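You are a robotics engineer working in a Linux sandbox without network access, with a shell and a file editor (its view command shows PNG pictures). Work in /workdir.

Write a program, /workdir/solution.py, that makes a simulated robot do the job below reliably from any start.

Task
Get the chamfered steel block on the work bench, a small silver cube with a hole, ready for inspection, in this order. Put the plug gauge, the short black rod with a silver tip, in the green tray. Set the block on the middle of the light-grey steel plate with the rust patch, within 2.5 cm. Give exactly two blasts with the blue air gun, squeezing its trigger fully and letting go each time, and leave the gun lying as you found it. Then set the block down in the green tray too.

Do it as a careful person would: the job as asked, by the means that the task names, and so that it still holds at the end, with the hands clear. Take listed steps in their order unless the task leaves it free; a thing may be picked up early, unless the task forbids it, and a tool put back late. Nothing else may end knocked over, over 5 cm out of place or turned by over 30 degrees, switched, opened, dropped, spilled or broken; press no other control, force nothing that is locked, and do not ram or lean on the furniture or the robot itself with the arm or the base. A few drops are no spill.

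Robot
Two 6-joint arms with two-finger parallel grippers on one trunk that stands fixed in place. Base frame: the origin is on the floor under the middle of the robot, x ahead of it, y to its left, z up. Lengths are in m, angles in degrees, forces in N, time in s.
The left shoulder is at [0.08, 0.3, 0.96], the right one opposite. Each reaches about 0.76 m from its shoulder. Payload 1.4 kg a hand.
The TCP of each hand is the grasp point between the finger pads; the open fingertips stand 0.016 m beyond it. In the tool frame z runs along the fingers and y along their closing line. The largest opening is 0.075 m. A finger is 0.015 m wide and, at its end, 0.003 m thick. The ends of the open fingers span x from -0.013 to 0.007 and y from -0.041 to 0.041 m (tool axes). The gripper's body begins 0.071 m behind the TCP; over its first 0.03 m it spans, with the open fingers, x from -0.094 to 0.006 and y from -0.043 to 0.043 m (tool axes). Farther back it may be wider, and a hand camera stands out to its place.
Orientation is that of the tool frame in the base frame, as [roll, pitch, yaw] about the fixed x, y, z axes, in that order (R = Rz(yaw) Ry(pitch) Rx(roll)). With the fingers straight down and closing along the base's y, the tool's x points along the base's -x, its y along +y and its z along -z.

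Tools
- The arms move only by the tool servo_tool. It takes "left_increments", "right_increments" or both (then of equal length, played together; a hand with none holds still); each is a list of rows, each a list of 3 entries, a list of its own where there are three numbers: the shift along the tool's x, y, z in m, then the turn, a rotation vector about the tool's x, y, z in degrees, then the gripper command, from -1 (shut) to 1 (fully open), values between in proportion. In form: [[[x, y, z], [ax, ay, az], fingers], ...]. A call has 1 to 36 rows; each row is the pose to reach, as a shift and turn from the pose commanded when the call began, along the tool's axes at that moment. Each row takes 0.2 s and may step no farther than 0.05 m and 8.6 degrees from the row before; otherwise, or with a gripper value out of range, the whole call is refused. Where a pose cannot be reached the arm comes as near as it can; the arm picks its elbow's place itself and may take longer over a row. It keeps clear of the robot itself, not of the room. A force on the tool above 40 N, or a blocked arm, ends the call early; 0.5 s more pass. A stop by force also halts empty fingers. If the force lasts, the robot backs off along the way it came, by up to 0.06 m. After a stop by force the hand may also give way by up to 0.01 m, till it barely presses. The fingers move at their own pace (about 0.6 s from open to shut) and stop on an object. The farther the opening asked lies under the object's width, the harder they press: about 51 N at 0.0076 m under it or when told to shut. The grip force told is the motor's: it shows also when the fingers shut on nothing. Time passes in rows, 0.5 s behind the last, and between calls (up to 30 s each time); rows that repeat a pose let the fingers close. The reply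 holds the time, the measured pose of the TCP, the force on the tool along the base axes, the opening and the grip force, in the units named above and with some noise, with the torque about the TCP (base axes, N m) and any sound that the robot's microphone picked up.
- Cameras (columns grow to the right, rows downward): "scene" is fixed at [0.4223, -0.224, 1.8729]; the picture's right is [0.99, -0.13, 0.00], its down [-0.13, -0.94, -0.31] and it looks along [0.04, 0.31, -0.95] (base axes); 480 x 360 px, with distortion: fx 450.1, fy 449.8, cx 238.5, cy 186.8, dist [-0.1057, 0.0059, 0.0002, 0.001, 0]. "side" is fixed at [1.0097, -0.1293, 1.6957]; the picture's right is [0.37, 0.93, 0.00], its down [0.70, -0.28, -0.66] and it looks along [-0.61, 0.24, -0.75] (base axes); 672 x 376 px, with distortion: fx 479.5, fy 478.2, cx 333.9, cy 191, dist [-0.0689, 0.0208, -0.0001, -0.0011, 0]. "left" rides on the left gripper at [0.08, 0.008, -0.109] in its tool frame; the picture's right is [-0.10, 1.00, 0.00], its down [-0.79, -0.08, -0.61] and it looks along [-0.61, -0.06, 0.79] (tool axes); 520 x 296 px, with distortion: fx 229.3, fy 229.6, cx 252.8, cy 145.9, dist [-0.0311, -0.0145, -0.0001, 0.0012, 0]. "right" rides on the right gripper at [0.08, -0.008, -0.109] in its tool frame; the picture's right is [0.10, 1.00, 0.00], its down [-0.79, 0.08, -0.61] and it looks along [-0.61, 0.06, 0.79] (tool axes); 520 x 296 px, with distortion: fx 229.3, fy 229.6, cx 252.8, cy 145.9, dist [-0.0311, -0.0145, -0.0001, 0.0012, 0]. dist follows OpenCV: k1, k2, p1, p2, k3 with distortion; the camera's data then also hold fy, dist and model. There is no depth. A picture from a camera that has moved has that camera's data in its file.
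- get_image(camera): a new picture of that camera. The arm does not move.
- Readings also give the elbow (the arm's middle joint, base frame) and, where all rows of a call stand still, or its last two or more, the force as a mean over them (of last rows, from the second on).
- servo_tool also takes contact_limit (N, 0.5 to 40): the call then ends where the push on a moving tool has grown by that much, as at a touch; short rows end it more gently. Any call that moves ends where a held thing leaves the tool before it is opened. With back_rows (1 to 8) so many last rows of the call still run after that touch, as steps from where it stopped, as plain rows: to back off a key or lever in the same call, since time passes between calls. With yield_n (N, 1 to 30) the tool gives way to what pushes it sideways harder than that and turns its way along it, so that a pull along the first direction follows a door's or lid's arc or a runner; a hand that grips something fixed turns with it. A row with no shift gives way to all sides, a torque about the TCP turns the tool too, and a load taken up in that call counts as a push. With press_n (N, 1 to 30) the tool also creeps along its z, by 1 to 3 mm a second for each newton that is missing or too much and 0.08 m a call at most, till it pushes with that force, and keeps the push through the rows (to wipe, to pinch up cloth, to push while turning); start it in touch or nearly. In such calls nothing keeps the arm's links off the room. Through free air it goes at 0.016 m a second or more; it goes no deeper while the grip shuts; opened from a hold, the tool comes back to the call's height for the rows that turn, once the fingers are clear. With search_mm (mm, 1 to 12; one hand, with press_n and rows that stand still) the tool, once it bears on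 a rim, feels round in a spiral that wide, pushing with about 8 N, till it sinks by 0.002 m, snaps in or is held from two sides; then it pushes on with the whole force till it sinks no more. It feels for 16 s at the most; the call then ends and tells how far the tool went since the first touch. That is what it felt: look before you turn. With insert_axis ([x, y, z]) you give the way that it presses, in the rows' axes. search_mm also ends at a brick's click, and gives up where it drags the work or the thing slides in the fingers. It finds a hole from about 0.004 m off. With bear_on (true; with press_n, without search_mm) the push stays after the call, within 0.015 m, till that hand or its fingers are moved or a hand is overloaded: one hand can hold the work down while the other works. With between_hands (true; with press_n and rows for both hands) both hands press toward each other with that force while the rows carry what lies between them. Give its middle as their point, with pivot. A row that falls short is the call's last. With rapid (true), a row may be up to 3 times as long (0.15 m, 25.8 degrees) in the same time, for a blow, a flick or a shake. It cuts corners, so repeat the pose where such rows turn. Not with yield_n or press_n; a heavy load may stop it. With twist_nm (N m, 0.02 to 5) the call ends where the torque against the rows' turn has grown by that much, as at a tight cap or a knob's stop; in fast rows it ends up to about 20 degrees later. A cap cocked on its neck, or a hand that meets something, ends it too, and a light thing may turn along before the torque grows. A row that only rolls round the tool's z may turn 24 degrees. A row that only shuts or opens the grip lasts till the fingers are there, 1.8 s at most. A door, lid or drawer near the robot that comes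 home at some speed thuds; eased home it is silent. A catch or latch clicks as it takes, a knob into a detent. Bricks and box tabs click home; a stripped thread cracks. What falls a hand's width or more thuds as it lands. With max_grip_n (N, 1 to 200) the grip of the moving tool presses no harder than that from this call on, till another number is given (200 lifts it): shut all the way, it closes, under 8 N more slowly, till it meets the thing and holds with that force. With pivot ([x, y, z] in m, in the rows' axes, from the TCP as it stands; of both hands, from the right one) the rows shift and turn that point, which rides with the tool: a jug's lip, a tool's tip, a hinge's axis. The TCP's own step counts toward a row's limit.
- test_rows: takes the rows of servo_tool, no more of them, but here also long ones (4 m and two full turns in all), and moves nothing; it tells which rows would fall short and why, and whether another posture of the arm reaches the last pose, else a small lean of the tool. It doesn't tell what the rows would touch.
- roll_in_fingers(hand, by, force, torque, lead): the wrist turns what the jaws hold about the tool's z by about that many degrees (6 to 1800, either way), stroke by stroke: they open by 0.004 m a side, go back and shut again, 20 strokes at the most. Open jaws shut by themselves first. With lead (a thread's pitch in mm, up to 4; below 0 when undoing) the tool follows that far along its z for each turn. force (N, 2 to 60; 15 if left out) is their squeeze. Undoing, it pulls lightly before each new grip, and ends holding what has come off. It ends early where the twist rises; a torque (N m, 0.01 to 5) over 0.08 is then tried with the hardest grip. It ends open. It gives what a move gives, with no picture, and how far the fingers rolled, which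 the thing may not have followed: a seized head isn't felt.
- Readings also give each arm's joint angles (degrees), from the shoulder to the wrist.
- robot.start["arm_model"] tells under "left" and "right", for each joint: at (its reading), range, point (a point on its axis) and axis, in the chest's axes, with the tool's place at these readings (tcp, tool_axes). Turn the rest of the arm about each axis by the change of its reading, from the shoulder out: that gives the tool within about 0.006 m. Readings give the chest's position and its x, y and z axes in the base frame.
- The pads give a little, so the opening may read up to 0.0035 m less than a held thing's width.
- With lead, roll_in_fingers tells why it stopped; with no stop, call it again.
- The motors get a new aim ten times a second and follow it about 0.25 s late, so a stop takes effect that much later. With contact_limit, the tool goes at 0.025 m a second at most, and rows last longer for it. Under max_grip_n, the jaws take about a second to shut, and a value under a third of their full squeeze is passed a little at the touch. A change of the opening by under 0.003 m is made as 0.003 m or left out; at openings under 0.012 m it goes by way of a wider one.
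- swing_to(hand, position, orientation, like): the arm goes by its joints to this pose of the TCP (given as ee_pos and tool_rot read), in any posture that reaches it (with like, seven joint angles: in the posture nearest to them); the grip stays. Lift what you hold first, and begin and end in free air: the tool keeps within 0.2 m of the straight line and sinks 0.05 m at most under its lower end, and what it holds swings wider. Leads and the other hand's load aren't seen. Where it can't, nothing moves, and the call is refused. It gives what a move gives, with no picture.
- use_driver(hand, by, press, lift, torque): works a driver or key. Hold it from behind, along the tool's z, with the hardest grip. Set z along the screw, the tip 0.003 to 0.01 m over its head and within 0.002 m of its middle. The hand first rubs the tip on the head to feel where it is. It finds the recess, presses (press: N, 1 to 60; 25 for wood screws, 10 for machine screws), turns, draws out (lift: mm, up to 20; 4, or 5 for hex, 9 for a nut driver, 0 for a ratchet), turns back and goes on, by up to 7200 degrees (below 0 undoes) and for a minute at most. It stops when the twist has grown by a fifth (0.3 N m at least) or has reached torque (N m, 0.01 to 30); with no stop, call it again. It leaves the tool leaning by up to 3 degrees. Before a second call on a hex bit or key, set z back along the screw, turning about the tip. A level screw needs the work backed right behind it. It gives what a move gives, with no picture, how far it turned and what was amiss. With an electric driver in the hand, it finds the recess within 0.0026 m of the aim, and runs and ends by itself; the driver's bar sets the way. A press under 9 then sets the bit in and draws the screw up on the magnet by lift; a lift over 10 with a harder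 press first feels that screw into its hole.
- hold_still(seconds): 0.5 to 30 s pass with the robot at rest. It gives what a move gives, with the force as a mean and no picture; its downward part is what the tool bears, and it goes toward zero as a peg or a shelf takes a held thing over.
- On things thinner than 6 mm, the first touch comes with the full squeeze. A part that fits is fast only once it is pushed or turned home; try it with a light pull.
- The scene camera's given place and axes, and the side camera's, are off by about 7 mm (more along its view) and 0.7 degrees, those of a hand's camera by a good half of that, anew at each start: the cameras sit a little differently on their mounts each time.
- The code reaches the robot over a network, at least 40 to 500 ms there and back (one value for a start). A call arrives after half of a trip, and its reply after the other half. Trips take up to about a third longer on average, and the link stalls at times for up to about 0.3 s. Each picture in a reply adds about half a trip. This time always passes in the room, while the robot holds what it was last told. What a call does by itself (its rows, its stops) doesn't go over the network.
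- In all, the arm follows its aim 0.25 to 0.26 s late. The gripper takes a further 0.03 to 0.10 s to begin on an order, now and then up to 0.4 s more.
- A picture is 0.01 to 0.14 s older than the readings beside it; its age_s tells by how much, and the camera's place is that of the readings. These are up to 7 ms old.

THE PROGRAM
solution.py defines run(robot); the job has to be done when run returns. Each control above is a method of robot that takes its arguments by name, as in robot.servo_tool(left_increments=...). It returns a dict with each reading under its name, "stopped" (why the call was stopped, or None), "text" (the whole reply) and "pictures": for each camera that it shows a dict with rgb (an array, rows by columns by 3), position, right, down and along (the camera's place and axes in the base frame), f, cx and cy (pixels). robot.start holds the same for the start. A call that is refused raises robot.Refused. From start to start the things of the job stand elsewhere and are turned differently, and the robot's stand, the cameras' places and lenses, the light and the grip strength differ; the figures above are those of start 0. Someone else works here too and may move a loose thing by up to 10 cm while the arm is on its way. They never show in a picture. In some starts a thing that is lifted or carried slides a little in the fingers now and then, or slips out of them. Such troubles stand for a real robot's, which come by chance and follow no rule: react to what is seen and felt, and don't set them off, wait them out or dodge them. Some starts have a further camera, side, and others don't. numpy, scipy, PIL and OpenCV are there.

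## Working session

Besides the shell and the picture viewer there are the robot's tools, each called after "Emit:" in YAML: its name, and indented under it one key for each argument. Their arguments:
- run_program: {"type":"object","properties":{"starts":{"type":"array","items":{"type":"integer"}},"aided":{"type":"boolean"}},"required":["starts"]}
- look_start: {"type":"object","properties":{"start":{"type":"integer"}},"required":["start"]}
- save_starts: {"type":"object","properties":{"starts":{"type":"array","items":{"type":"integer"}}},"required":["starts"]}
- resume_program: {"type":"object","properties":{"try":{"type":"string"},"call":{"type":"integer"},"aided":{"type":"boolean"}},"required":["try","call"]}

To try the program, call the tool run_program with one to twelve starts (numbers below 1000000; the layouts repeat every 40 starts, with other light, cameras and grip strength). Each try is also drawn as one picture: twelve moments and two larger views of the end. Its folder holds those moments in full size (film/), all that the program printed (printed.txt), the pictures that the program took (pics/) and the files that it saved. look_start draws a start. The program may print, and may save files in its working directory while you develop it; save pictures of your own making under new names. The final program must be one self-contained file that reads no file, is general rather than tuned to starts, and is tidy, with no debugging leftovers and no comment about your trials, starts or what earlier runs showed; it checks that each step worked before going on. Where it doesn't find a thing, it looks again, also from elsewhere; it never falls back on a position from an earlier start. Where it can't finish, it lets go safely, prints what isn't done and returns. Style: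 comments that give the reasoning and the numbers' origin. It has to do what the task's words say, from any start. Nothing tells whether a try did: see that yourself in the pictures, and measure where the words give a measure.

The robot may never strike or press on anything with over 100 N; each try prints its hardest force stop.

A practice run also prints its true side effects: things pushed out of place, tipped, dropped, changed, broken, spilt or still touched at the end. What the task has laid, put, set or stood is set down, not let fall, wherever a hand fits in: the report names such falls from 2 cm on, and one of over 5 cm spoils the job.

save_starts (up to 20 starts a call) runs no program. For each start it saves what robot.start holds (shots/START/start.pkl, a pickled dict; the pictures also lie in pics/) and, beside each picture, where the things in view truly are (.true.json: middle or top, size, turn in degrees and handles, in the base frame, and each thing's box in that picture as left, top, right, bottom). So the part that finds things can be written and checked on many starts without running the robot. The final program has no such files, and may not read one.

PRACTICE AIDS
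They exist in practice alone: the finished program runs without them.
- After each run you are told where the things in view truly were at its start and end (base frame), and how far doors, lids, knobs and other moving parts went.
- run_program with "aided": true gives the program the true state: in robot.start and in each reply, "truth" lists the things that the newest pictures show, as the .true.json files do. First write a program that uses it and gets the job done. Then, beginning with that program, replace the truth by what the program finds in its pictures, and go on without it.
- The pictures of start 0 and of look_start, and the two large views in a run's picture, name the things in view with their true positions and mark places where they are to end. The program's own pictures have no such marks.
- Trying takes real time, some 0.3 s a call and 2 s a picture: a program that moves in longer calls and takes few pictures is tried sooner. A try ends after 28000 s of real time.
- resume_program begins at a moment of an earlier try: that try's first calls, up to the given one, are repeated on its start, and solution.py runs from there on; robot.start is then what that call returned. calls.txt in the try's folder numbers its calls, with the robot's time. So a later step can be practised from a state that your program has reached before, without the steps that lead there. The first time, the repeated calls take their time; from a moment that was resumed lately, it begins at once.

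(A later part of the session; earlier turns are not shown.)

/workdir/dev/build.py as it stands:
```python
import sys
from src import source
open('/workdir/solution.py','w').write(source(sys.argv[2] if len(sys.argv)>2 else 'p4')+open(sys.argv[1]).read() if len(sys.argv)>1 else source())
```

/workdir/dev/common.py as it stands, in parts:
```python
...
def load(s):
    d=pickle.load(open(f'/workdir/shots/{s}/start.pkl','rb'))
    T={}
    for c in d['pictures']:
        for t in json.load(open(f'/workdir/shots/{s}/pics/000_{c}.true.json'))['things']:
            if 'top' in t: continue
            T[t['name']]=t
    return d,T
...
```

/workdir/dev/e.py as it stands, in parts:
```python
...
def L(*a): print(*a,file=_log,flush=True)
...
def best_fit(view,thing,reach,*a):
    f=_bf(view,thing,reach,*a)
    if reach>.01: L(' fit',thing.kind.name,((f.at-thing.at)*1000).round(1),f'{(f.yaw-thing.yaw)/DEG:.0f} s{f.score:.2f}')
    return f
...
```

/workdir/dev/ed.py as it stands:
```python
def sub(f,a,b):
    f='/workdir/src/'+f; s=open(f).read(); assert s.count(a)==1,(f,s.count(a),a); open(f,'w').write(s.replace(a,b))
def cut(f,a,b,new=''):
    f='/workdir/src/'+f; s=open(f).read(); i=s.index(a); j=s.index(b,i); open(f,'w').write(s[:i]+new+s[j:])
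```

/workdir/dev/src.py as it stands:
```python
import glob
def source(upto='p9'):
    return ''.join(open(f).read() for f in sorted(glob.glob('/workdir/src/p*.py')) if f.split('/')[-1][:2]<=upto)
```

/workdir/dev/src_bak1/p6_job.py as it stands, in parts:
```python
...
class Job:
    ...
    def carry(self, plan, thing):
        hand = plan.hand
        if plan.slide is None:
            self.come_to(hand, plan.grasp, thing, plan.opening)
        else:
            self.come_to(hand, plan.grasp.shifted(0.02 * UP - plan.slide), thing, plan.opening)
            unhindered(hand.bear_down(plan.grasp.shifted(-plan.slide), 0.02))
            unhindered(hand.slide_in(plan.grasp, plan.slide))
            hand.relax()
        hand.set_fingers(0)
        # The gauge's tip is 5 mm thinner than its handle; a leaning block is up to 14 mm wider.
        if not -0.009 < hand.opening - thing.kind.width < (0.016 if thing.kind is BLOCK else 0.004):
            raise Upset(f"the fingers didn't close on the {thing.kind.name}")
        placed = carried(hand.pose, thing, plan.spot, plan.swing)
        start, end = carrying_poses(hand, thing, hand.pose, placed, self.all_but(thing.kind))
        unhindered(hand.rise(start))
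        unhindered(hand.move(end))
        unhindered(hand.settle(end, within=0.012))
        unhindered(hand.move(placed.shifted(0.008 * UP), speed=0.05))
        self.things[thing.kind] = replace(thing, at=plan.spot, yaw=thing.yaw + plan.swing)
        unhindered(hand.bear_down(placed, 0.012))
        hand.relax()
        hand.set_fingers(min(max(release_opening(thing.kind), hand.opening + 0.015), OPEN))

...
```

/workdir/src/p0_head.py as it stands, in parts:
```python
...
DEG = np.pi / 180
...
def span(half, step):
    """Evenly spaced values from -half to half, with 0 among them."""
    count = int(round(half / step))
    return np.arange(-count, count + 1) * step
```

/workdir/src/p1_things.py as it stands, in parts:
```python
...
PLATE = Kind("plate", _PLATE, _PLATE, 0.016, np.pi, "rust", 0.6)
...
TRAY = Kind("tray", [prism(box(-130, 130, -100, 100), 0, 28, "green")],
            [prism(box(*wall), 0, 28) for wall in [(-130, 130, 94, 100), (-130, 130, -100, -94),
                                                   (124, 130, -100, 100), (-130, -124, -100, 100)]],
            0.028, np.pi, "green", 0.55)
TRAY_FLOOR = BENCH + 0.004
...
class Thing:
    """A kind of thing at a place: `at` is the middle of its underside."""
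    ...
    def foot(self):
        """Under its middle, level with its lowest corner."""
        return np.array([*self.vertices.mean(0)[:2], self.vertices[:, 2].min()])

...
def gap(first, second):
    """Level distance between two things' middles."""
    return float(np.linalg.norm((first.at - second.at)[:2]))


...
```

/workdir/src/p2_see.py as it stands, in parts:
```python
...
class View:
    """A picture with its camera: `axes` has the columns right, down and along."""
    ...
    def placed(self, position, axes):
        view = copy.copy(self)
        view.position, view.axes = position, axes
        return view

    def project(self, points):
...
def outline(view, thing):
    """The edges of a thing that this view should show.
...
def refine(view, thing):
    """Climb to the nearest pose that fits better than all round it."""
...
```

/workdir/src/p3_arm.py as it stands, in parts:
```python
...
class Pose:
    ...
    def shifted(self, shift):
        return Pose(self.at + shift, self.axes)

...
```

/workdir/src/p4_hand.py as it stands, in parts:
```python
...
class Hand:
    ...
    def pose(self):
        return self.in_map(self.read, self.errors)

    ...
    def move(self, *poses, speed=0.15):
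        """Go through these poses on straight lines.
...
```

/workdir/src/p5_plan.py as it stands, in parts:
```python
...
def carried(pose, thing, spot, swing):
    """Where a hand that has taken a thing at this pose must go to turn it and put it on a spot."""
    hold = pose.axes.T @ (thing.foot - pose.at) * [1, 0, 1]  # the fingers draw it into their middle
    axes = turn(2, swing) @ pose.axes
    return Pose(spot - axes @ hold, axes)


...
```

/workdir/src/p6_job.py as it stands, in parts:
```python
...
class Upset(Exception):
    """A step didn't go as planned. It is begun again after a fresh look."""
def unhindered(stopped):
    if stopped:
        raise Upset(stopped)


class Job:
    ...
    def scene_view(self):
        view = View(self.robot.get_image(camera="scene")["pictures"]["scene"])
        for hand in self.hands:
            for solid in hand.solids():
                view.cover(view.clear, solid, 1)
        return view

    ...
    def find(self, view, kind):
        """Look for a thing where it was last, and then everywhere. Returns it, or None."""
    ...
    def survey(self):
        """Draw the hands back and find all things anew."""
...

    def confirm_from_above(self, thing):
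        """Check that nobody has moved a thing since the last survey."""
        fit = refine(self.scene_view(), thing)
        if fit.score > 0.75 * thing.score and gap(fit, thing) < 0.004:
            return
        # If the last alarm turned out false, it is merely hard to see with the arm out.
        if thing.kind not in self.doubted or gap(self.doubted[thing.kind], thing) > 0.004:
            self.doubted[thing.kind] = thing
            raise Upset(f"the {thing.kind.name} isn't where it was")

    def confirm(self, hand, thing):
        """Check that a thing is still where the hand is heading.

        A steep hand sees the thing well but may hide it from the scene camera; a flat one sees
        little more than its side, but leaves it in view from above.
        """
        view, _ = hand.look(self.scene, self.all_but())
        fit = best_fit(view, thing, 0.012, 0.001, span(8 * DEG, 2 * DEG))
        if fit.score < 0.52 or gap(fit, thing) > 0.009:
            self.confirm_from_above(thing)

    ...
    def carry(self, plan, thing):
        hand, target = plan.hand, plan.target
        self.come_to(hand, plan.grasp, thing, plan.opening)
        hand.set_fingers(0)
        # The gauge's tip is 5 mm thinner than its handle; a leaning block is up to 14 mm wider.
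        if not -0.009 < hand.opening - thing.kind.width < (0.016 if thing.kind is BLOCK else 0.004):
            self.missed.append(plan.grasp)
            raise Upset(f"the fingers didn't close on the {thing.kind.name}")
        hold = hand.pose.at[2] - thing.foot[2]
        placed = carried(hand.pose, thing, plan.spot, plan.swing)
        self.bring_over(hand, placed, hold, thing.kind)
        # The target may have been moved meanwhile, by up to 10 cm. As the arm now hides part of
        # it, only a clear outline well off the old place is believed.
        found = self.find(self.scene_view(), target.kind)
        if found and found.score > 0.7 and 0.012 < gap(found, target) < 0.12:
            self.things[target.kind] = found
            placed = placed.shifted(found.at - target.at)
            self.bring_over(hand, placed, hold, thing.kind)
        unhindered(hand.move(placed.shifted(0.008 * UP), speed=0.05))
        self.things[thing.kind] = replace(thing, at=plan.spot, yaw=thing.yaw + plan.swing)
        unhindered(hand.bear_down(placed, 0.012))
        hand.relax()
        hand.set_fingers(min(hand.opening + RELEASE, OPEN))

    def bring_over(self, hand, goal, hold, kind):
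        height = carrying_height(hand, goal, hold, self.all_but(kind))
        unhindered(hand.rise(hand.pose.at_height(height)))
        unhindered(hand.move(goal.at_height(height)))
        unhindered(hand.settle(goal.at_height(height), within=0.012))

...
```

View /workdir/runs/025_start60/film.png

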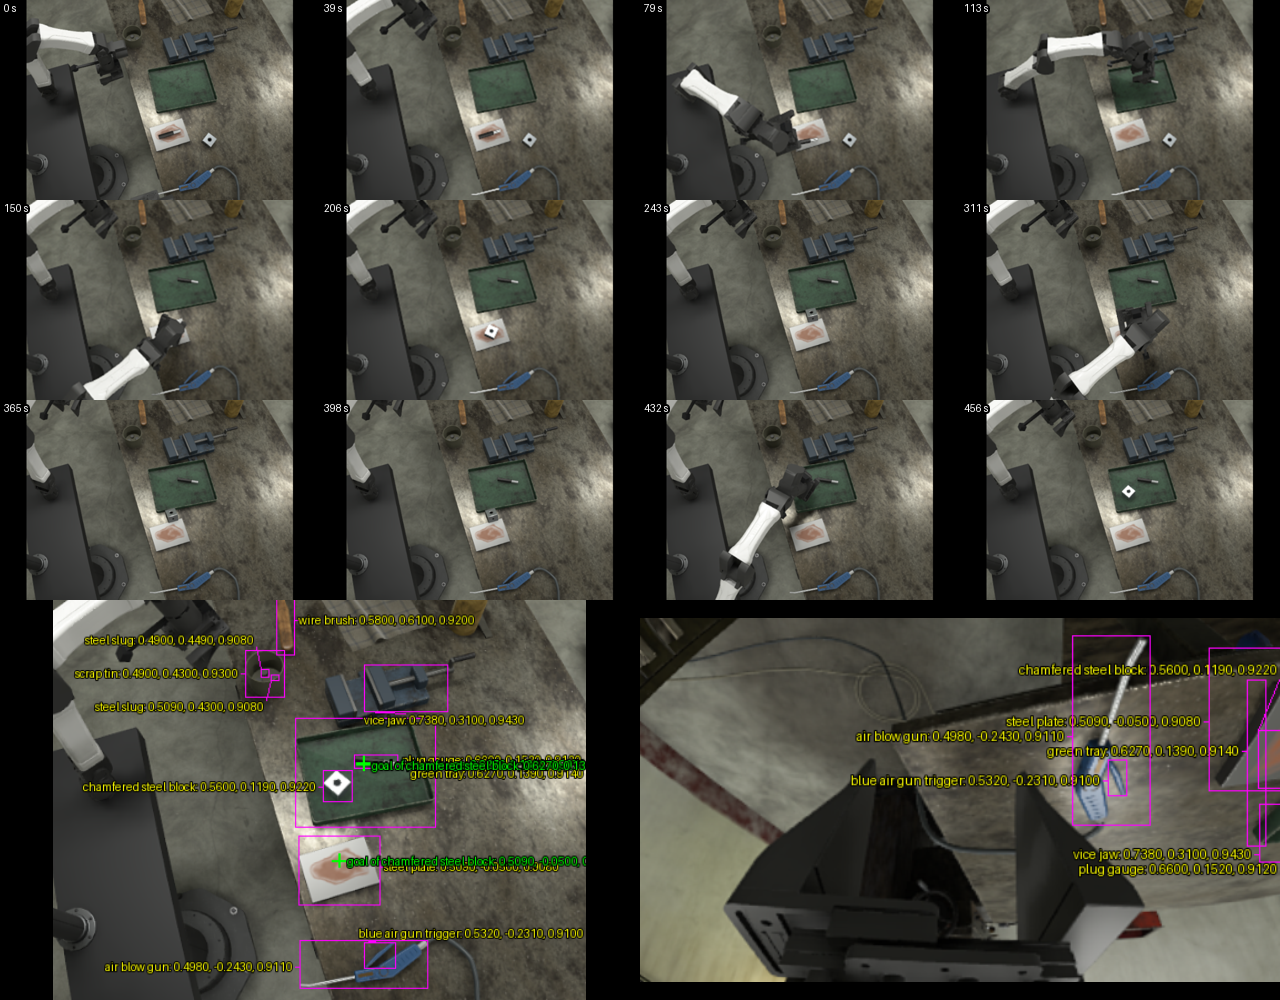

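```bash
cd /workdir/runs; python3 - <<'E'
import glob,re,numpy as np
rows={}
for f in sorted(glob.glob('*/log.txt')):
    n=int(f[:3])
    if n<14: continue
    S=[l for l in open(f) if l.startswith('SURVEY')]
    if not S: continue
    d={}
    for l in S:
        for p in l[7:].split(' | '):
            m=re.match(r'(.*?) \[(.*?)\] (\S+) s(\S+)',p)
            d.setdefault(m[1],[]).append((float(m[4]),*map(float,m[2].split())))
    o=[]
    for k in ('plate','tray','air gun','plug gauge','block'):
        a=np.array(d.get(k,[[0]*4])); o.append(f'{a[:,0].min():.2f}'+(f'/{np.ptp(a[:,1:3],axis=0).max():.0f}' if k in('plate','tray') else ''))
    print(f[:-8],*o,end=' || ')
E
echo; ls 025_start53/pics | tr '\n' ' ' | sed 's/[0-9_a-z]*.json//g'; grep -n -B3 -A3 'FIND plate' 025_start53/log.txt
```

```text
014_start0 0.89/0 0.85/0 0.63 0.91 0.85 || 014_start5 0.86/0 0.77/1 0.75 0.95 0.82 || 014_start8 0.88/0 0.64/1 0.71 0.94 0.79 || 015_start5 0.86/0 0.77/1 0.75 0.95 0.83 || 015_start8 0.88/0 0.64/1 0.69 0.94 0.79 || 016_start0 0.89/0 0.85/0 0.77 0.91 0.86 || 016_start11 0.90/0 0.68/1 0.78 0.94 0.88 || 016_start5 0.86/0 0.77/1 0.76 0.95 0.83 || 017_start12 0.94/0 0.77/3 0.77 0.69 0.86 || 017_start3 0.87/11 0.71/15 0.70 0.78 0.81 || 017_start31 0.85/0 0.79/1 0.78 0.69 0.94 || 017_start39 0.92/6 0.83/17 0.79 0.63 0.81 || 017_start5 0.86/51 0.74/32 0.78 0.83 0.83 || 018_start14 0.47/272 0.86/144 0.78 0.90 0.40 || 018_start15 0.91/0 0.79/0 0.74 0.87 0.85 || 018_start17 0.89/0 0.78/0 0.77 0.89 0.79 || 018_start21 0.92/1 0.71/1 0.78 0.83 0.82 || 018_start24 0.91/0 0.72/1 0.75 0.90 0.81 || 018_start4 0.91/0 0.75/0 0.77 0.91 0.82 || 019_start15 0.91/0 0.80/0 0.74 0.87 0.85 || 019_start4 0.91/0 0.75/0 0.77 0.90 0.82 || 020_start5 0.86/0 0.76/1 0.69 0.90 0.82 || 020_start8 0.87/1 0.64/1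 0.71 0.85 0.79 || 021_start10 0.85/1 0.67/1 0.72 0.91 0.79 || 021_start14 0.84/0 0.85/1 0.79 0.74 0.78 || 021_start25 0.90/0 0.89/14 0.77 0.89 0.80 || 021_start30 0.91/0 0.74/0 0.76 0.87 0.82 || 021_start36 0.91/1 0.79/0 0.78 0.91 0.80 || 021_start37 0.91/1 0.87/0 0.79 0.93 0.81 || 022_start36 0.91/1 0.80/0 0.78 0.90 0.83 || 022_start37 0.91/1 0.87/0 0.79 0.92 0.87 || 023_start36 0.91/1 0.80/0 0.78 0.90 0.82 || 023_start37 0.92/1 0.87/0 0.79 0.92 0.87 || 023_start4 0.90/0 0.75/0 0.77 0.90 0.82 || 024_start12 0.93/20 0.78/22 0.77 0.86 0.87 || 024_start3 0.87/17 0.71/21 0.70 0.88 0.81 || 024_start31 0.85/4 0.79/6 0.78 0.77 0.94 || 024_start39 0.91/12 0.83/12 0.79 0.91 0.81 || 024_start5 0.86/17 0.77/18 0.78 0.90 0.83 || 025_start53 0.91/0 0.60/2 0.79 0.90 0.78 || 025_start56 0.90/1 0.75/0 0.78 0.92 0.79 || 025_start58 0.91/0 0.75/3 0.74 0.91 0.80 || 025_start59 0.90/0 0.76/1 0.76 0.91 0.80 || 025_start60 0.78/1 0.56/9 0.76 0.84 0.71 || 025_start62 0.90/0 0.81/1 0.73 0.88 0.80 || 025_start63 0.92/0 0.73/3 0.77 0.91 0.85 || 025_start66 0.91/0 0.80/0 0.75 0.84 0.83 || 
 000_left.png  000_right.png  000_scene.png  000_side.png  004_scene.png  008_left.png  013_right.png  020_left.png  024_left.png  037_scene.png  052_scene.png  057_right.png  060_right.png  072_scene.png  090_scene.png  094_right.png  098_right.png  103_scene.png  125_scene.png  129_left.png  133_left.png  143_scene.png  159_scene.png 51-  move r t97.5 at [ 606.2 -117.9  961.4] tilt 34.4 lead [10.  5. 27.] op 41.9  err [ 1.1  0.1 -2.5] 0.7
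52-  move r t99.3 at [506.5  -1.4 954.5] tilt 34.2 lead [ 9.  7. 36.] op 41.9  err [ 0.2 -2.2 -9.3] 1.5
53-  move r t100.5 at [506.6  -0.7 964.7] tilt 35.1 lead [ 9.  8. 35.] op 41.9  err [ 0.3 -1.5  0.8] 0.3
54: FIND plate plate [465.  20. 900.] 90 s0.69 gap 46
55-  move r t102.7 at [505.3  -0.4 949.6] tilt 34.8 lead [10. 10. 36.] op 41.9  err [-1.  -1.1 -1.3] 0.5
56-  move r t103.7 at [508.1   2.4 946.4] tilt 35.9 lead [ 8.  8. 28.] op 41.9  err [1.9 1.6 8.7] 1.1
57-  move r t104.7 at [507.8   2.2 946.3] tilt 36.7 lead [ 7.  7. 16.] op 41.9  err [ 1.5  1.4 12. ] 1.9
```

```bash
cd /workdir/dev; grep -h SURVEY ../runs/025_start53/log.txt | head -2; grep -h SURVEY ../runs/021_start25/log.txt | sed 's/.*tray/tray/'; python3 - <<'E'
import sys,json,glob
from src import source
exec(source('p9'))
from PIL import Image
def pic(f):
    p=json.load(open(f[:-4]+'.json')); p['rgb']=np.array(Image.open(f).convert('RGB')); return p
ims=[]
for f,t in [('025_start53/pics/072_scene.png',Thing(PLATE,np.array([.465,.02,.9]),90*DEG)),('025_start53/pics/052_scene.png',None),('025_start60/pics/000_scene.png',Thing(TRAY,np.array([.622,.12,.9]),174*DEG))]:
    v=View(pic('../runs/'+f))
    K=2.5; cc=v.project(np.array([.55,.08,.9])); M=np.array([[K,0,210-K*cc[0]],[0,K,240-K*cc[1]]])
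    im=cv2.warpAffine(v.rgb,M,(420,480),flags=cv2.INTER_CUBIC)[...,::-1].copy()
    if t:
      for look,pts,_ in outline(v,t):
        for q in v.project(pts)@M[:,:2].T+M[:,2]: cv2.circle(im,np.round(q).astype(int),1,(0,0,255))
    ims.append(im)
cv2.imwrite('o.png',np.hstack(ims))
E
```

```text
SURVEY plate [508.   2. 900.] 0 s0.91 | tray [555. 198. 900.] 0 s0.63 | air gun [ 501. -190.  900.] 355 s0.80 | plug gauge [508.   2. 916.] -1 s0.90 | block [ 607. -117.  900.] 32 s0.85
SURVEY plate [508.   2. 900.] 0 s0.91 | tray [555. 200. 900.] 1 s0.62 | air gun [ 501. -189.  900.] 354 s0.79 | plug gauge [605. 154. 904.] -2 s0.94 | block [ 607. -117.  900.] 32 s0.84
tray [594. 199. 900.] 179 s0.89 | air gun [ 552. -188.  900.] 355 s0.78 | plug gauge [560.   9. 916.] 0 s0.89 | block [692.  25. 900.] 68 s0.85
tray [594. 199. 900.] 179 s0.89 | air gun [ 552. -188.  900.] 355 s0.78 | plug gauge [643. 228. 904.] -7 s0.92 | block [692.  25. 900.] 68 s0.85
tray [594. 199. 900.] 179 s0.89 | air gun [ 552. -188.  900.] 355 s0.78 | plug gauge [643. 227. 904.] -6 s0.92 | block [678.  44. 900.] 70 s0.86
tray [594. 199. 900.] 179 s0.89 | air gun [ 552. -188.  900.] 354 s0.78 | plug gauge [643. 227. 904.] -6 s0.92 | block [564.   6. 916.] 71 s0.84
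tray [594. 199. 900.] 179 s0.89 | air gun [ 548. -182.  900.] 341 s0.77 | plug gauge [643. 227. 904.] -7 s0.92 | block [564.   6. 916.] 71 s0.84
tray [593. 213. 900.] 176 s0.89 | air gun [ 548. -182.  900.] 341 s0.77 | plug gauge [644. 238. 904.] -7 s0.92 | block [567. 186. 904.] 75 s0.80
```

View /workdir/dev/o.png

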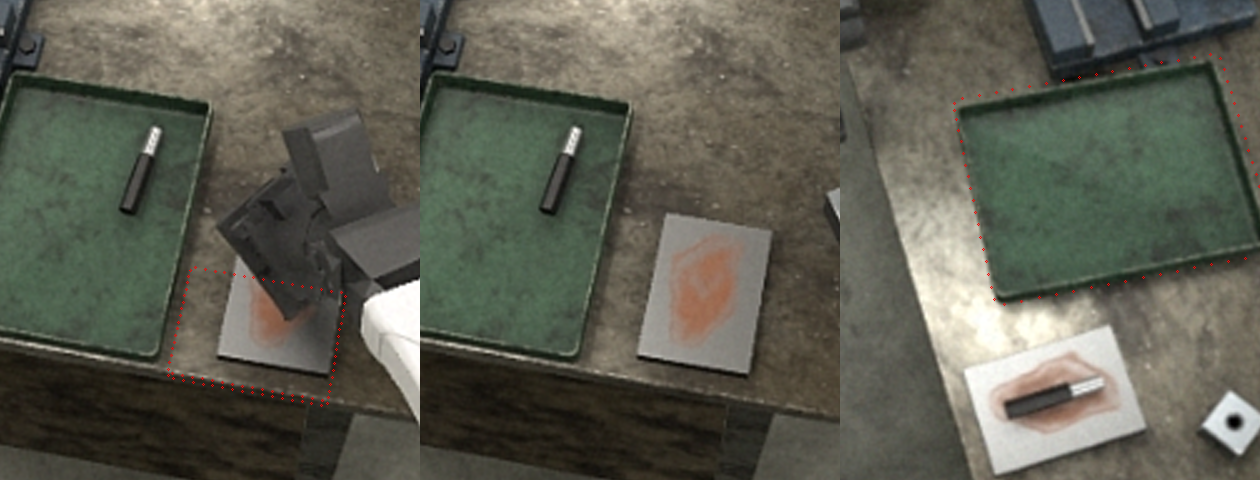

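```bash
cd /workdir/dev; python3 - <<'E'
from ed import *
sub('p1_things.py','0.028, np.pi, "green", 0.55)','0.028, np.pi, "green", 0.45)')
cut('p6_job.py','    def confirm_from_above(self, thing):','    def confirm(self, hand, thing):','''    def doubt(self, thing):
        """Break the step off for a new survey, unless the last one has already put the same
        doubt to rest: then the thing is merely hard to see with the arm out."""
        if thing.kind not in self.doubted or gap(self.doubted[thing.kind], thing) > 0.004:
            self.doubted[thing.kind] = thing
            raise Upset(f"the {thing.kind.name} isn't where it was")

    def confirm_from_above(self, thing):
        """Check that nobody has moved a thing since the last survey."""
        fit = refine(self.scene_view(), thing)
        if fit.score < 0.75 * thing.score or gap(fit, thing) > 0.004:
            self.doubt(thing)

    def confirm_target(self, target):
        """The same for the plate or the tray. The arm over it hides up to half its outline, so it
        counts as moved only if that outline fits clearly better somewhere else."""
        view = self.scene_view()
        found = self.find(view, target.kind)
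        if found and found.score > best_fit(view, target, 0.006, 0.001, span(4 * DEG, DEG)).score + 0.2:
            self.doubt(target)

''')
cut('p6_job.py','        hold = hand.pose.at[2] - thing.foot[2]','        unhindered(hand.move(placed.shifted(0.008','''        taken, placed = hand.pose, carried(hand.pose, thing, plan.spot, plan.swing)
        hold = taken.at[2] - thing.foot[2]
        self.bring_over(hand, placed, hold, thing.kind)
        try:
            self.confirm_target(plan.target)
        except Upset:  # the one place known to be free is where it came from
            self.bring_over(hand, taken, hold, thing.kind)
            raise
''')
sub('p6_job.py','hand, target = plan.hand, plan.target\n','hand = plan.hand\n')
E
sed -n '/def doubt/,/def confirm(/p;/def carry/,/def bring_over/p' ../src/p6_job.py; cat gap.py
```

```text
    def doubt(self, thing):
        """Break the step off for a new survey, unless the last one has already put the same
        doubt to rest: then the thing is merely hard to see with the arm out."""
        if thing.kind not in self.doubted or gap(self.doubted[thing.kind], thing) > 0.004:
            self.doubted[thing.kind] = thing
            raise Upset(f"the {thing.kind.name} isn't where it was")

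    def confirm_from_above(self, thing):
        """Check that nobody has moved a thing since the last survey."""
        fit = refine(self.scene_view(), thing)
        if fit.score < 0.75 * thing.score or gap(fit, thing) > 0.004:
            self.doubt(thing)

    def confirm_target(self, target):
        """The same for the plate or the tray. The arm over it hides up to half its outline, so it
        counts as moved only if that outline fits clearly better somewhere else."""
        view = self.scene_view()
        found = self.find(view, target.kind)
        if found and found.score > best_fit(view, target, 0.006, 0.001, span(4 * DEG, DEG)).score + 0.2:
            self.doubt(target)

    def confirm(self, hand, thing):
    def carry(self, plan, thing):
        hand = plan.hand
        self.come_to(hand, plan.grasp, thing, plan.opening)
        hand.set_fingers(0)
        # The gauge's tip is 5 mm thinner than its handle; a leaning block is up to 14 mm wider.
        if not -0.009 < hand.opening - thing.kind.width < (0.016 if thing.kind is BLOCK else 0.004):
            self.missed.append(plan.grasp)
            raise Upset(f"the fingers didn't close on the {thing.kind.name}")
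        taken, placed = hand.pose, carried(hand.pose, thing, plan.spot, plan.swing)
        hold = taken.at[2] - thing.foot[2]
        self.bring_over(hand, placed, hold, thing.kind)
        try:
            self.confirm_target(plan.target)
        except Upset:  # the one place known to be free is where it came from
            self.bring_over(hand, taken, hold, thing.kind)
            raise
        unhindered(hand.move(placed.shifted(0.008 * UP), speed=0.05))
        self.things[thing.kind] = replace(thing, at=plan.spot, yaw=thing.yaw + plan.swing)
        unhindered(hand.bear_down(placed, 0.012))
        hand.relax()
        hand.set_fingers(min(hand.opening + RELEASE, OPEN))

    def bring_over(self, hand, goal, hold, kind):

# ---- practice harness: put the gauge in the gap, then let the program fetch it
import pickle
_bo=Job.bring_over; _done=[]
def _bring(j,hand,goal,hold,kind):
    if _done: return _bo(j,hand,goal,hold,kind)
    _done.append(1); taken=hand.pose; thing=j.things[kind]
    rng=np.random.default_rng(int(hand.robot.start['pictures']['scene']['rgb'].sum()))
    plate=j.things[PLATE]; tray=j.things[TRAY]
    s=np.sign(plate.to_own(tray.at)[1]); fw=np.sign(np.cos(plate.yaw))
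    spot=plate.to_map([fw*rng.uniform(-.01,.025),s*rng.uniform(.058,.066),.030])
    head=np.arctan2(taken.axes[1,2],taken.axes[0,2])
    p=carried(taken,thing,spot,wrap(plate.yaw-head,np.pi))
    hand.rise(taken.shifted(UP*.027)); hand.move(p.shifted(UP*.012)); hand.settle(p.shifted(UP*.012)); hand.move(p,speed=.05); hand.settle(p)
    hand.set_fingers(min(hand.opening+.012,OPEN))
    raise Upset('practice drop')
Job.bring_over=_bring
_n=[0]
def _scene_view(j):
    r=j.robot.get_image(camera='scene'); v=View(r['pictures']['scene']); _n[0]+=1
    for h in j.hands:
        for so in h.solids(): v.cover(v.clear,so,1)
    tr=[t for t in r.get('truth',[]) if 'centre' in t and t['name'] in('plug gauge','chamfered steel block','steel plate','green tray','air blow gun')]
    pickle.dump(dict(pic=r['pictures']['scene'],truth=tr,things={k.name:(t.at,t.yaw,t.score) for k,t in j.things.items()},hand=[h.pose.at for h in j.hands]),open(f'scene{_n[0]:02d}.pkl','wb'))
    L('TRUTH',' | '.join(f"{t['name'][-5:]} {(np.array(t['centre'])*1000).round()} {t['yaw']} tilt {t.get('tilt')}" for t in tr if t['name'][-5:] in('gauge',' tray','plate')))
    return v
Job.scene_view=_scene_view
_sl=Job.steps_left
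Job.steps_left=lambda j:{k:v for k,v in _sl(j).items() if 'gauge' in k}
```

```bash
cd /workdir/dev; cat > moved.py <<'E'

# ---- practice harness: once each, the program is told a wrong place of the target
_put=Job.put; _told=set()
def _p(j,kind,target):
    if (kind,target) not in _told:
        _told.add((kind,target)); t=j.things[target]
        j.things[target]=replace(t,at=t.at+([.035,.03,0] if target is TRAY else [.04,-.0,0]) if len(_told)<3 else t.at+[0,.05,0])
        L('SHIFTED',target.name)
    return _put(j,kind,target)
Job.put=_p
E
cat log.py moved.py > e.py; python3 build.py e.py p9
```

```text
(no output)
```

Emit:
run_program:
  starts: [53,22]
  aided: true

```text
start 53: the program ran to its end; ended at 340 s after 240 calls; force stops 0; side effects: none; picture: runs/026_start53/film.png
truly, at the start (base frame, m): plug gauge middle [0.51, 0.0, 0.925], turned 180.0 degrees; green tray middle [0.554, 0.2, 0.914], turned -180.0 degrees; chamfered steel block middle [0.611, -0.121, 0.918], turned -59.0 degrees; steel plate middle [0.51, 0.0, 0.908], turned -90.0 degrees; blue air gun trigger middle [0.536, -0.18, 0.91], turned to -0.0 degrees (shut 0.0, open 14.0); green tray top [0.554, 0.2, 0.902], turned 179.0 degrees; scrap tin middle [0.49, 0.48, 0.93], turned -180.0 degrees; air blow gun middle [0.503, -0.195, 0.911], turned -4.0 degrees; steel slug middle [0.49, 0.499, 0.908], turned -180.0 degrees; steel slug middle [0.509, 0.48, 0.908], turned 180.0 degrees; wire brush middle [0.58, 0.66, 0.92], turned -100.0 degrees; vice jaw middle [0.738, 0.36, 0.943], slid to 0.0 (shut -0.03, open 0.052)
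truly, at the end (base frame, m): plug gauge middle [0.604, 0.152, 0.912], turned 175.0 degrees; green tray middle [0.554, 0.2, 0.914], turned -180.0 degrees; chamfered steel block middle [0.502, 0.162, 0.922], turned -17.0 degrees; steel plate middle [0.51, 0.0, 0.908], turned -90.0 degrees; blue air gun trigger middle [0.537, -0.183, 0.91], turned to -0.0 degrees (shut 0.0, open 14.0); green tray top [0.554, 0.2, 0.902], turned 179.0 degrees; scrap tin middle [0.49, 0.48, 0.93], turned -180.0 degrees; air blow gun middle [0.504, -0.197, 0.911], turned -6.0 degrees; wire brush middle [0.58, 0.66, 0.92], turned -100.0 degrees; vice jaw middle [0.738, 0.36, 0.943], slid to 0.0 (shut -0.03, open 0.052)
truly, parts that move: blue air gun trigger turns from 0 (shut) to 14 (open) degrees: -0 at the start, -0 to 14 on the way, -0 at the end; vice jaw slides from -30 (shut) to 52 (open) mm: 0 at the start, 0 to 0 on the way, 0 at the end; vice crank turns from 0 (shut) to 360 (open) degrees: 0 at the start, 0 to 0 on the way, 0 at the end
Looking again: the tray isn't where it was
Looking again: the plate isn't where it was
Looking again: the tray isn't where it was
Done: the plug gauge and the block are in the tray, and two blasts were given.

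start 22: the program ran to its end; ended at 505 s after 350 calls; force stops 0; side effects: rusty plate was pushed out of place; picture: runs/026_start22/film.png
truly, at the start (base frame, m): plug gauge middle [0.51, 0.0, 0.925], turned 180.0 degrees; green tray middle [0.56, 0.175, 0.914], turned -180.0 degrees; chamfered steel block middle [0.62, -0.126, 0.918], turned -153.0 degrees; steel plate middle [0.51, 0.0, 0.908], turned -90.0 degrees; blue air gun trigger middle [0.536, -0.18, 0.91], turned to -0.0 degrees (shut 0.0, open 14.0); green tray top [0.56, 0.175, 0.902], turned 179.0 degrees; air blow gun middle [0.503, -0.195, 0.911], turned -4.0 degrees; scrap tin middle [0.49, 0.48, 0.93], turned -180.0 degrees; steel slug middle [0.49, 0.499, 0.908], turned -180.0 degrees; wire brush middle [0.58, 0.66, 0.92], turned -100.0 degrees; vice jaw middle [0.738, 0.36, 0.943], slid to 0.0 (shut -0.03, open 0.052)
truly, at the end (base frame, m): plug gauge middle [0.637, 0.195, 0.912], turned 168.0 degrees; green tray middle [0.558, 0.184, 0.914], turned 178.0 degrees; chamfered steel block middle [0.5, 0.157, 0.922], turned -106.0 degrees; steel plate middle [0.434, 0.038, 0.908], turned -93.0 degrees; blue air gun trigger middle [0.532, -0.185, 0.91], turned to -0.0 degrees (shut 0.0, open 14.0); green tray top [0.558, 0.184, 0.902], turned 177.0 degrees; scrap tin middle [0.49, 0.48, 0.93], turned -180.0 degrees; steel slug middle [0.49, 0.499, 0.908], turned -180.0 degrees; air blow gun middle [0.498, -0.197, 0.911], turned -10.0 degrees; wire brush middle [0.58, 0.66, 0.92], turned -100.0 degrees; vice jaw middle [0.738, 0.36, 0.943], slid to 0.0 (shut -0.03, open 0.052)
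truly, parts that move: blue air gun trigger turns from 0 (shut) to 14 (open) degrees: -0 at the start, -0 to 14 on the way, -0 at the end; vice jaw slides from -30 (shut) to 52 (open) mm: 0 at the start, 0 to 0 on the way, 0 at the end; vice crank turns from 0 (shut) to 360 (open) degrees: 0 at the start, 0 to 0 on the way, 0 at the end
Looking again: the tray isn't where it was
Looking again: stopped in row 5 (left hand): the held thing left the tool; the commanded pose is now the measured one
Looking again: the plug gauge isn't where it was
Looking again: stopped in row 1 (left hand): the held thing left the tool; the commanded pose is now the measured one
Looking again: the plug gauge isn't where it was
Looking again: stopped in row 5 (left hand): the held thing left the tool; the commanded pose is now the measured one
Looking again: the tray isn't where it was
Done: the plug gauge and the block are in the tray, and two blasts were given.
```

```bash
cd /workdir/dev; python3 rep.py 26 | grep start22; grep -n -E 'SURVEY|SHIFTED|PLAN plug|SPREAD|!!' ../runs/026_start22/log.txt | sed 's/air gun[^|]*|//' | cut -c1-190
```

```text
026_start22 [p>t l c1.2 t35] 0.84 0.82 op14.9 F0.84/46 !! put the tray isn't where it was dz-26.5 [p>t l c1.1 t35] 0.75 0.78 op17.0 !! put stopped in row 5 (left hand): the held thing left the tool; the commanded pose is n [p>t l c2.0 t35] 0.52 ab0.99/2 0.48 ab0.62/6 !! put the plug gauge isn't where it was [p>t l c1.9 t35] 0.48 ab0.99/1 0.44 ab0.64/6 op17.0 !! put stopped in row 1 (left hand): the held thing left the tool; the commanded pose is n [p>t l c1.9 t35] 0.54 ab1.00/2 0.44 ab0.52/4 !! put the plug gauge isn't where it was [p>t l c1.9 t35] 0.53 ab0.97/2 0.44 ab0.55/4 op17.0 F0.88/1 dz-0.4 [b>p r c1.1 t35] 0.79 0.74 op41.8 Fnone dz8.3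 [b>p l c0.3 t35] 0.78 0.72 op41.8 !! put stopped in row 5 (left hand): the held thing left the tool; the commanded pose is n [b>p l c0.3 t35] 0.59 0.60 op41.8 F0.80/3 dz-2.4 [GUN right tilt 30 head 35] 0.73 0.69 ab1.00/0 <click> op37.5 <click> op37.2 [b>t l c0.9 t30] 0.85 0.81 op41.8 F0.86/49 !! put the tray isn't where it was dz-33.3 [b>t l c1.3 t30] 0.87 0.81 op41.8 F0.87/1 dz-0.9 gunyaw ['356'] ['349']
3:SURVEY plate [500.  16. 900.] -0 s0.87 | tray [553. 192. 900.] -0 s0.88 |  plug gauge [501.  15. 916.] -0 s0.89 | block [ 611. -114.  900.] 28 s0.86
10:SHIFTED tray
12:PLAN plug gauge tray left cost 1.2 tilt 35 grasp [-18.   0.  19.] spot [ 45. -30.   4.] swing -10 open 55
30:!! put the tray isn't where it was
41:SURVEY plate [500.  16. 900.] -0 s0.87 | tray [553. 192. 900.] -0 s0.88 |  plug gauge [505.   6. 916.] 1 s0.87 | block [ 611. -114.  900.] 28 s0.86
43:PLAN plug gauge tray left cost 1.1 tilt 35 grasp [-18.  -0.  19.] spot [ 45. -45.   4.] swing -7 open 55
60:!! put stopped in row 5 (left hand): the held thing left the tool; the commanded pose is now the measured one
65:SURVEY plate [500.  17. 900.] 0 s0.84 | tray [553. 192. 900.] -0 s0.88 |  plug gauge [505.  55. 916.] 186 s0.78 | block [ 611. -114.  900.] 28 s0.86
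67:PLAN plug gauge tray left cost 2.0 tilt 35 grasp [ 6.  1. 19.] spot [45. 15.  4.] swing -16 open 34
77:!! put the plug gauge isn't where it was
81:SURVEY plate [500.  17. 900.] 0 s0.84 | tray [553. 192. 900.] -0 s0.88 |  plug gauge [505.  55. 916.] 185 s0.78 | block [ 611. -114.  900.] 28 s0.86
83:PLAN plug gauge tray left cost 1.9 tilt 35 grasp [ 6.  1. 19.] spot [45. 15.  4.] swing -15 open 34
100:!! put stopped in row 1 (left hand): the held thing left the tool; the commanded pose is now the measured one
105:SURVEY plate [501.  16. 900.] -1 s0.80 | tray [553. 192. 900.] -0 s0.88 |  plug gauge [498.  54. 916.] 184 s0.76 | block [ 611. -114.  900.] 28 s0.86
107:PLAN plug gauge tray left cost 1.9 tilt 35 grasp [ 6.  0. 19.] spot [45. 15.  4.] swing -14 open 34
117:!! put the plug gauge isn't where it was
120:SURVEY plate [501.  16. 900.] -1 s0.80 | tray [553. 192. 900.] -0 s0.88 |  plug gauge [498.  54. 916.] 184 s0.76 | block [ 611. -114.  900.] 28 s0.86
122:PLAN plug gauge tray left cost 1.9 tilt 35 grasp [ 6.  0. 19.] spot [45. 15.  4.] swing -13 open 34
151:SURVEY plate [500.  16. 900.] -0 s0.87 | tray [553. 192. 900.] -0 s0.88 |  plug gauge [632. 206. 904.] 348 s0.94 | block [ 611. -114.  900.] 28 s0.86
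152:SHIFTED plate
188:SURVEY plate [423.  55. 900.] 177 s0.90 | tray [550. 202. 900.] -3 s0.85 |  plug gauge [631. 212. 904.] 348 s0.94 | block [539.  20. 900.] 55 s0.75
205:!! put stopped in row 5 (left hand): the held thing left the tool; the commanded pose is now the measured one
209:SURVEY plate [422.  55. 900.] 177 s0.85 | tray [550. 202. 900.] -3 s0.85 |  plug gauge [630. 212. 904.] 346 s0.94 | block [507.  17. 908.] 81 s0.80 lean24
241:SURVEY plate [423.  55. 900.] 177 s0.90 | tray [550. 203. 900.] -3 s0.85 |  plug gauge [631. 212. 904.] 348 s0.94 | block [422.  59. 916.] 56 s0.80
272:SURVEY plate [423.  55. 900.] 177 s0.90 | tray [550. 202. 900.] -3 s0.84 |  plug gauge [630. 211. 904.] 347 s0.93 | block [422.  59. 916.] 56 s0.80
273:SHIFTED tray
294:!! put the tray isn't where it was
309:SURVEY plate [423.  55. 900.] 177 s0.90 | tray [550. 203. 900.] 177 s0.84 |  plug gauge [630. 212. 904.] 347 s0.93 | block [428.  60. 916.] 57 s0.80
341:SURVEY plate [423.  55. 900.] 177 s0.90 | tray [550. 202. 900.] 177 s0.85 |  plug gauge [630. 212. 904.] 346 s0.94 | block [491. 174. 904.] 72 s0.75
```

View /workdir/runs/026_start22/film.png

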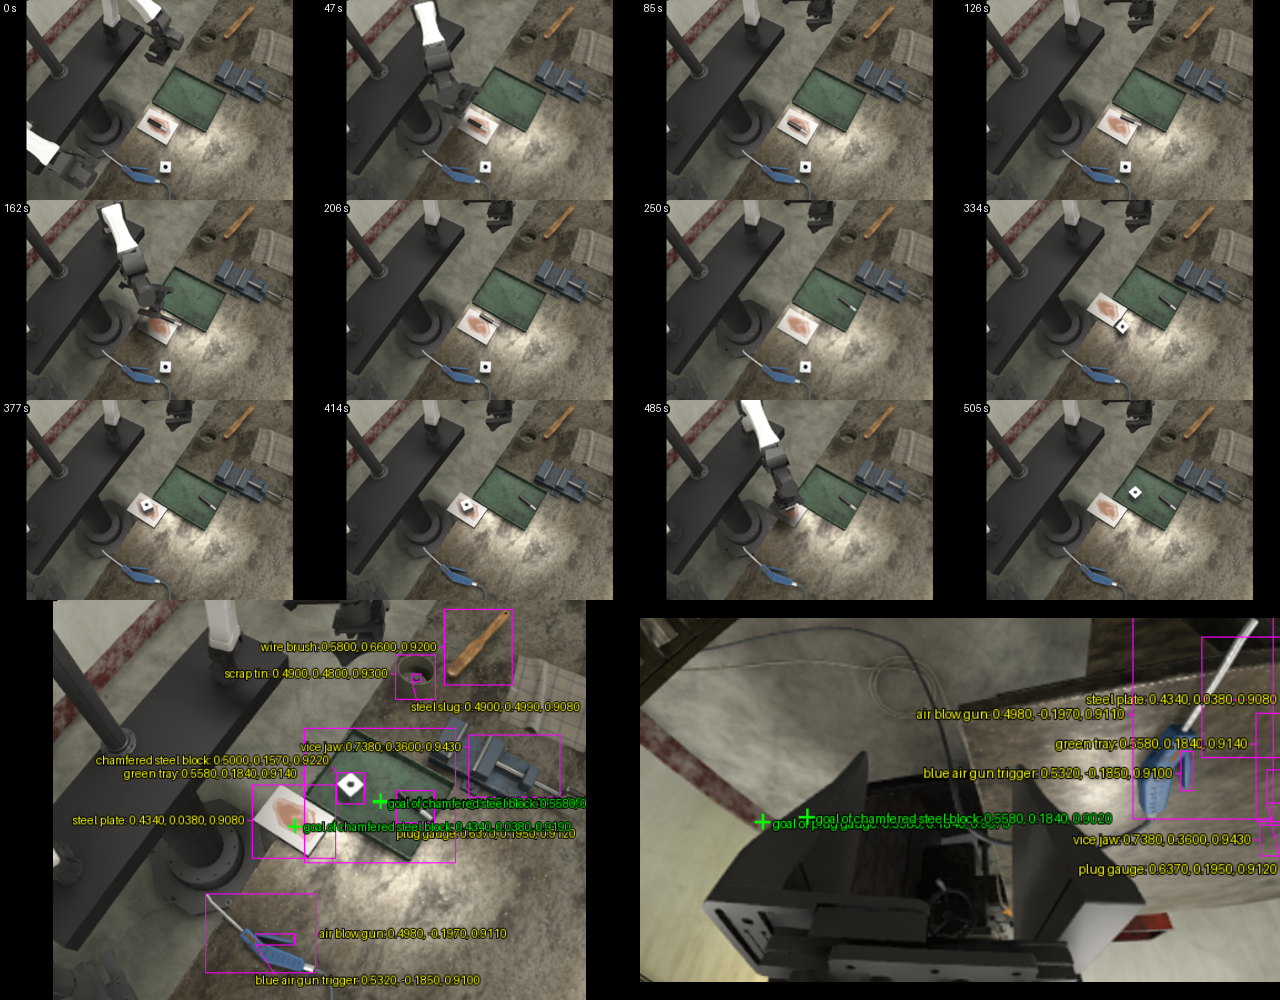

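```bash
cd /workdir/dev; sed -n 151,188p ../runs/026_start22/log.txt | cut -c1-150
```

```text
SURVEY plate [500.  16. 900.] -0 s0.87 | tray [553. 192. 900.] -0 s0.88 | air gun [ 493. -184.  900.] 356 s0.76 | plug gauge [632. 206. 904.] 348 s0.9
SHIFTED plate
PLAN block plate right cost 1.1 tilt 35 grasp [-4. -2. 26.] spot [ 0.  0. 16.] swing 26 open 60
  move r t256.3 at [ 565.3 -141.  1034.1] tilt 35.4 lead [ 1.  2. -5.] op 75.0  err [ 1.6 -3.1  4.1] 0.7
  move r t257.3 at [ 564.4 -139.   984. ] tilt 33.5 lead [-0.  3.  7.] op 75.0  err [  0.7  -1.2 -11.6] 1.6
 look True [-0.9 -3.1 -0.5] [-4.  6.  2.]
 fit block [1. 0. 0.] 0 s0.79
  move r t260.3 at [ 584.  -127.   969.4] tilt 35.8 lead [ 2.  4. -4.] op 75.0  err [-2.6 -1.  10.6] 1.0
 look True [0.6 0.6 0.4] [-4.  6.  2.]
 fit block [1. 0. 0.] 0 s0.74
 fingers 0.06 r t264.8 at [ 584.9 -126.3  969.9] tilt 35.9 lead [ 2.  3. -4.] op 60.1  0.1 
  move r t266.0 at [ 594.1 -121.5  942.6] tilt 35.1 lead [ 4.  3. -2.] op 60.1  err [-1.6 -0.3 -1.4] 0.4
  move r t267.1 at [ 605.9 -117.4  936.3] tilt 35.7 lead [-0.  3. -5.] op 60.1  err [4.  0.6 2.1] 0.7
  move r t268.1 at [ 605.5 -114.9  927.4] tilt 34.8 lead [ 1.  2. -6.] op 60.1  err [-1.4  0.5  1.4] 0.4
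 fingers 0 r t270.9 at [ 605.8 -114.7  927.7] tilt 34.9 lead [ 1.  2. -6.] op 41.8  54.0 
  move r t272.2 at [ 603.7 -115.2  952.4] tilt 33.6 lead [3. 2. 6.] op 41.5  err [ -2.   -0.5 -12.3] 1.4
  move r t273.0 at [ 602.2 -115.9  954.2] tilt 33.0 lead [ 6.  4. 17.] op 41.8  err [ -3.6  -1.2 -10.5] 2.0
  move r t273.9 at [ 600.  -116.2  955.9] tilt 32.7 lead [12.  5. 26.] op 41.8  err [-5.7 -1.5 -8.8] 2.3
  move r t274.7 at [ 606.9 -114.2  955.6] tilt 34.2 lead [10.  4. 35.] op 41.8  err [ 1.1  0.4 -9.1] 0.7
  move r t275.6 at [ 605.6 -114.6  960.2] tilt 34.5 lead [10.  4. 40.] op 41.8  err [-0.2  0.1 -4.5] 0.4
  move r t276.5 at [ 608.1 -115.3  974.2] tilt 35.9 lead [ 8.  5. 30.] op 41.8  err [ 2.4 -0.6  9.5] 1.0
  move r t278.2 at [562.6 -21.1 971. ] tilt 35.8 lead [-17.  39.  24.] op 41.8  err [ 25.6 -33.4   6.3] 6.3
  move r t279.9 at [563.9 -12.1 970.4] tilt 35.5 lead [-44.  64.  18.] op 41.8  err [ 26.8 -24.4   5.7] 6.2
  move r t281.3 at [535.1  44.1 964.2] tilt 38.4 lead [-42.  32.  17.] op 41.8  err [-2.  31.8 -0.5] 4.7
  move r t282.8 at [518.1  41.5 963.5] tilt 37.7 lead [-23.   2.  19.] op 41.8  err [-18.9  29.3  -1.2] 6.8
  move r t284.3 at [519.1  11.5 962.4] tilt 32.8 lead [-5.  3. 21.] op 41.8  err [-18.   -0.7  -2.3] 4.2
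 FIND plate None 
  move r t286.6 at [523.7  11.6 959.1] tilt 33.4 lead [ 8.  3. 14.] op 41.8  err [-13.4  -0.7   7.4] 2.5
  move r t287.8 at [535.2  16.2 954.1] tilt 35.8 lead [10. -0.  7.] op 41.8  err [-1.8  3.9  7. ] 1.2
  move r t288.9 at [537.8  16.7 952.8] tilt 36.9 lead [10. -5. -4.] op 41.8  err [ 0.7  4.4 10.7] 2.1
  move r t289.9 at [537.3  16.6 952.2] tilt 36.5 lead [ 10.  -9. -12.] op 41.8  err [0.2 4.4 7.7] 1.6
  move r t290.7 at [537.7  16.3 952. ] tilt 36.2 lead [  9. -13. -17.] op 41.8  err [0.6 4.  4.8] 1.4
 down r t290.7 at [537.7  16.3 952. ] tilt 36.2 lead [  9. -13. -17.] op 41.8  dz 8.3
 fingers 0.0638 r t294.1 at [537.7  16.6 953. ] tilt 36.1 lead [ 1. -2. -3.] op 63.5  0.1 
  move r t295.3 at [ 535.    14.5 1007.6] tilt 37.4 lead [  1.  -1. -12.] op 63.5  err [-2.7 -2.1  9.6] 1.5
 fingers 0.075 r t297.4 at [533.2  12.7 980.3] tilt 33.9 lead [ 2.  0. 15.] op 74.7  0.0 
  move r t301.5 at [ 343.2 -400.7 1061.5] tilt 16.7 lead [ 1. -2.  4.] op 74.7  err [ 1.4  2.  11.5] 1.8
SURVEY plate [423.  55. 900.] 177 s0.90 | tray [550. 202. 900.] -3 s0.85 | air gun [ 493. -184.  900.] 356 s0.76 | plug gauge [631. 212. 904.] 348 s0.
```

```bash
cd /workdir/runs; python3 - <<'E'
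import glob,re,numpy as np
for f in sorted(glob.glob('*/log.txt')):
    n=int(f[:3])
    Ls=[l.strip() for l in open(f)]
    o=[]
    for i,l in enumerate(Ls):
        m=re.match(r'fingers 0(?:\.0)? \w t(\S+) at \[(.*?)\].*op (\S+)',l)
        if m and i+1<len(Ls) and 'click' not in l and float(m[3])>10:
            z0=float(m[2].split()[2]); prof=[]; end=''
            for k in Ls[i+1:i+22]:
                mm=re.match(r'(move|down) \w t(\S+) at \[(.*?)\].*lead \[(.*?)\] op (\S+)',k)
                if not mm:
                    if k.startswith(('fingers','SURVEY')): break
                    continue
                if 'left the tool' in k: end=f'LOST dt{float(mm[2])-float(m[1]):.1f} z{float(mm[3].split()[2])-z0:.0f} d{np.linalg.norm(np.array(mm[3].split(),float)[:2]-np.array(m[2].split(),float)[:2]):.0f}'; break
                if mm[1]=='down': end='dz'+k.split('dz ')[1]; break
                prof.append((float(mm[3].split()[2])-z0,float(mm[4].split()[2]),np.hypot(*map(float,mm[4].split()[:2]))))
            if prof or end:
                big=end.startswith('LOST') or (end and abs(float(end[2:]))>5) or (prof and float(m[3])>39 and prof[0][0]>10)
                if big: o.append(f"{'B' if float(m[3])>30 else 'g'} first{prof[0][0] if prof else 0:.0f}/{prof[0][1] if prof else 0:.0f} {end}")
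    if o: print(f[:-8],' | '.join(o))
E
grep -l 'left the tool' */printed.txt */calls.txt 2>/dev/null | cut -d/ -f1 | sort -u | tr '\n' ' '; ls -d */ | wc -l
```

```text
011_start0 B first21/20 dz-0.1
012_start11 g first0/0 LOST dt2.0 z31 d1
012_start2 B first11/16 dz0.7
012_start5 g first9/5 LOST dt7.2 z38 d73
012_start8 B first3/22 LOST dt5.0 z56 d11
012_start9 B first15/14 dz1.5
013_start11 g first19/3 LOST dt4.2 z18 d69 | B first29/9 dz-10.4 | B first22/19 dz-0.7
013_start5 g first18/3 LOST dt3.2 z26 d108
018_start14 B first2/27 dz-17.5 | B first10/15 dz46.9
018_start15 B first24/0 dz-27.0
018_start21 B first12/12 dz-0.6
018_start4 g first7/16 dz6.9 | B first3/22 LOST dt5.3 z74 d28
025_start56 B first32/11 dz-0.5
025_start58 B first11/16 dz0.3
025_start59 B first32/5 dz3.3
025_start60 B first4/19 LOST dt6.0 z56 d122 | B first21/24 LOST dt5.4 z79 d8 | B first16/21 dz1.2
025_start62 B first22/10 dz1.7
025_start63 B first16/10 dz0.5
025_start66 B first2/24 dz5.8
026_start22 g first17/3 dz-26.5 | g first20/3 LOST dt4.7 z28 d133 | g first16/-1 LOST dt2.5 z28 d2 | B first25/6 dz8.3 | B first20/15 LOST dt5.5 z72 d104 | B first18/22 dz-2.4 | B first11/13 dz-33.3
026_start53 g first22/2 dz-16.2 | B first8/26 dz-44.1 | B first3/21 dz-31.6
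012_start11 012_start5 012_start8 018_start4 025_start60 026_start22 83
```

```bash
cd /workdir/runs/026_start22; awk '{print}' calls.txt | grep -n -E ' (27[0-9]|26[89])\.' | cut -c1-120 | head -20; head -3 calls.txt | cut -c1-200
```

```text
163:163 268.1 s servo_tool
164:164 269.8 s servo_tool
165:165 270.9 s hold_still
166:166 272.2 s servo_tool
167:167 273.0 s servo_tool
168:168 273.9 s servo_tool
169:169 274.7 s servo_tool
170:170 275.6 s servo_tool
171:171 276.5 s servo_tool
172:172 278.2 s servo_tool
173:173 279.9 s servo_tool
1 2.7 s servo_tool
2 5.4 s servo_tool
3 5.5 s get_image
```

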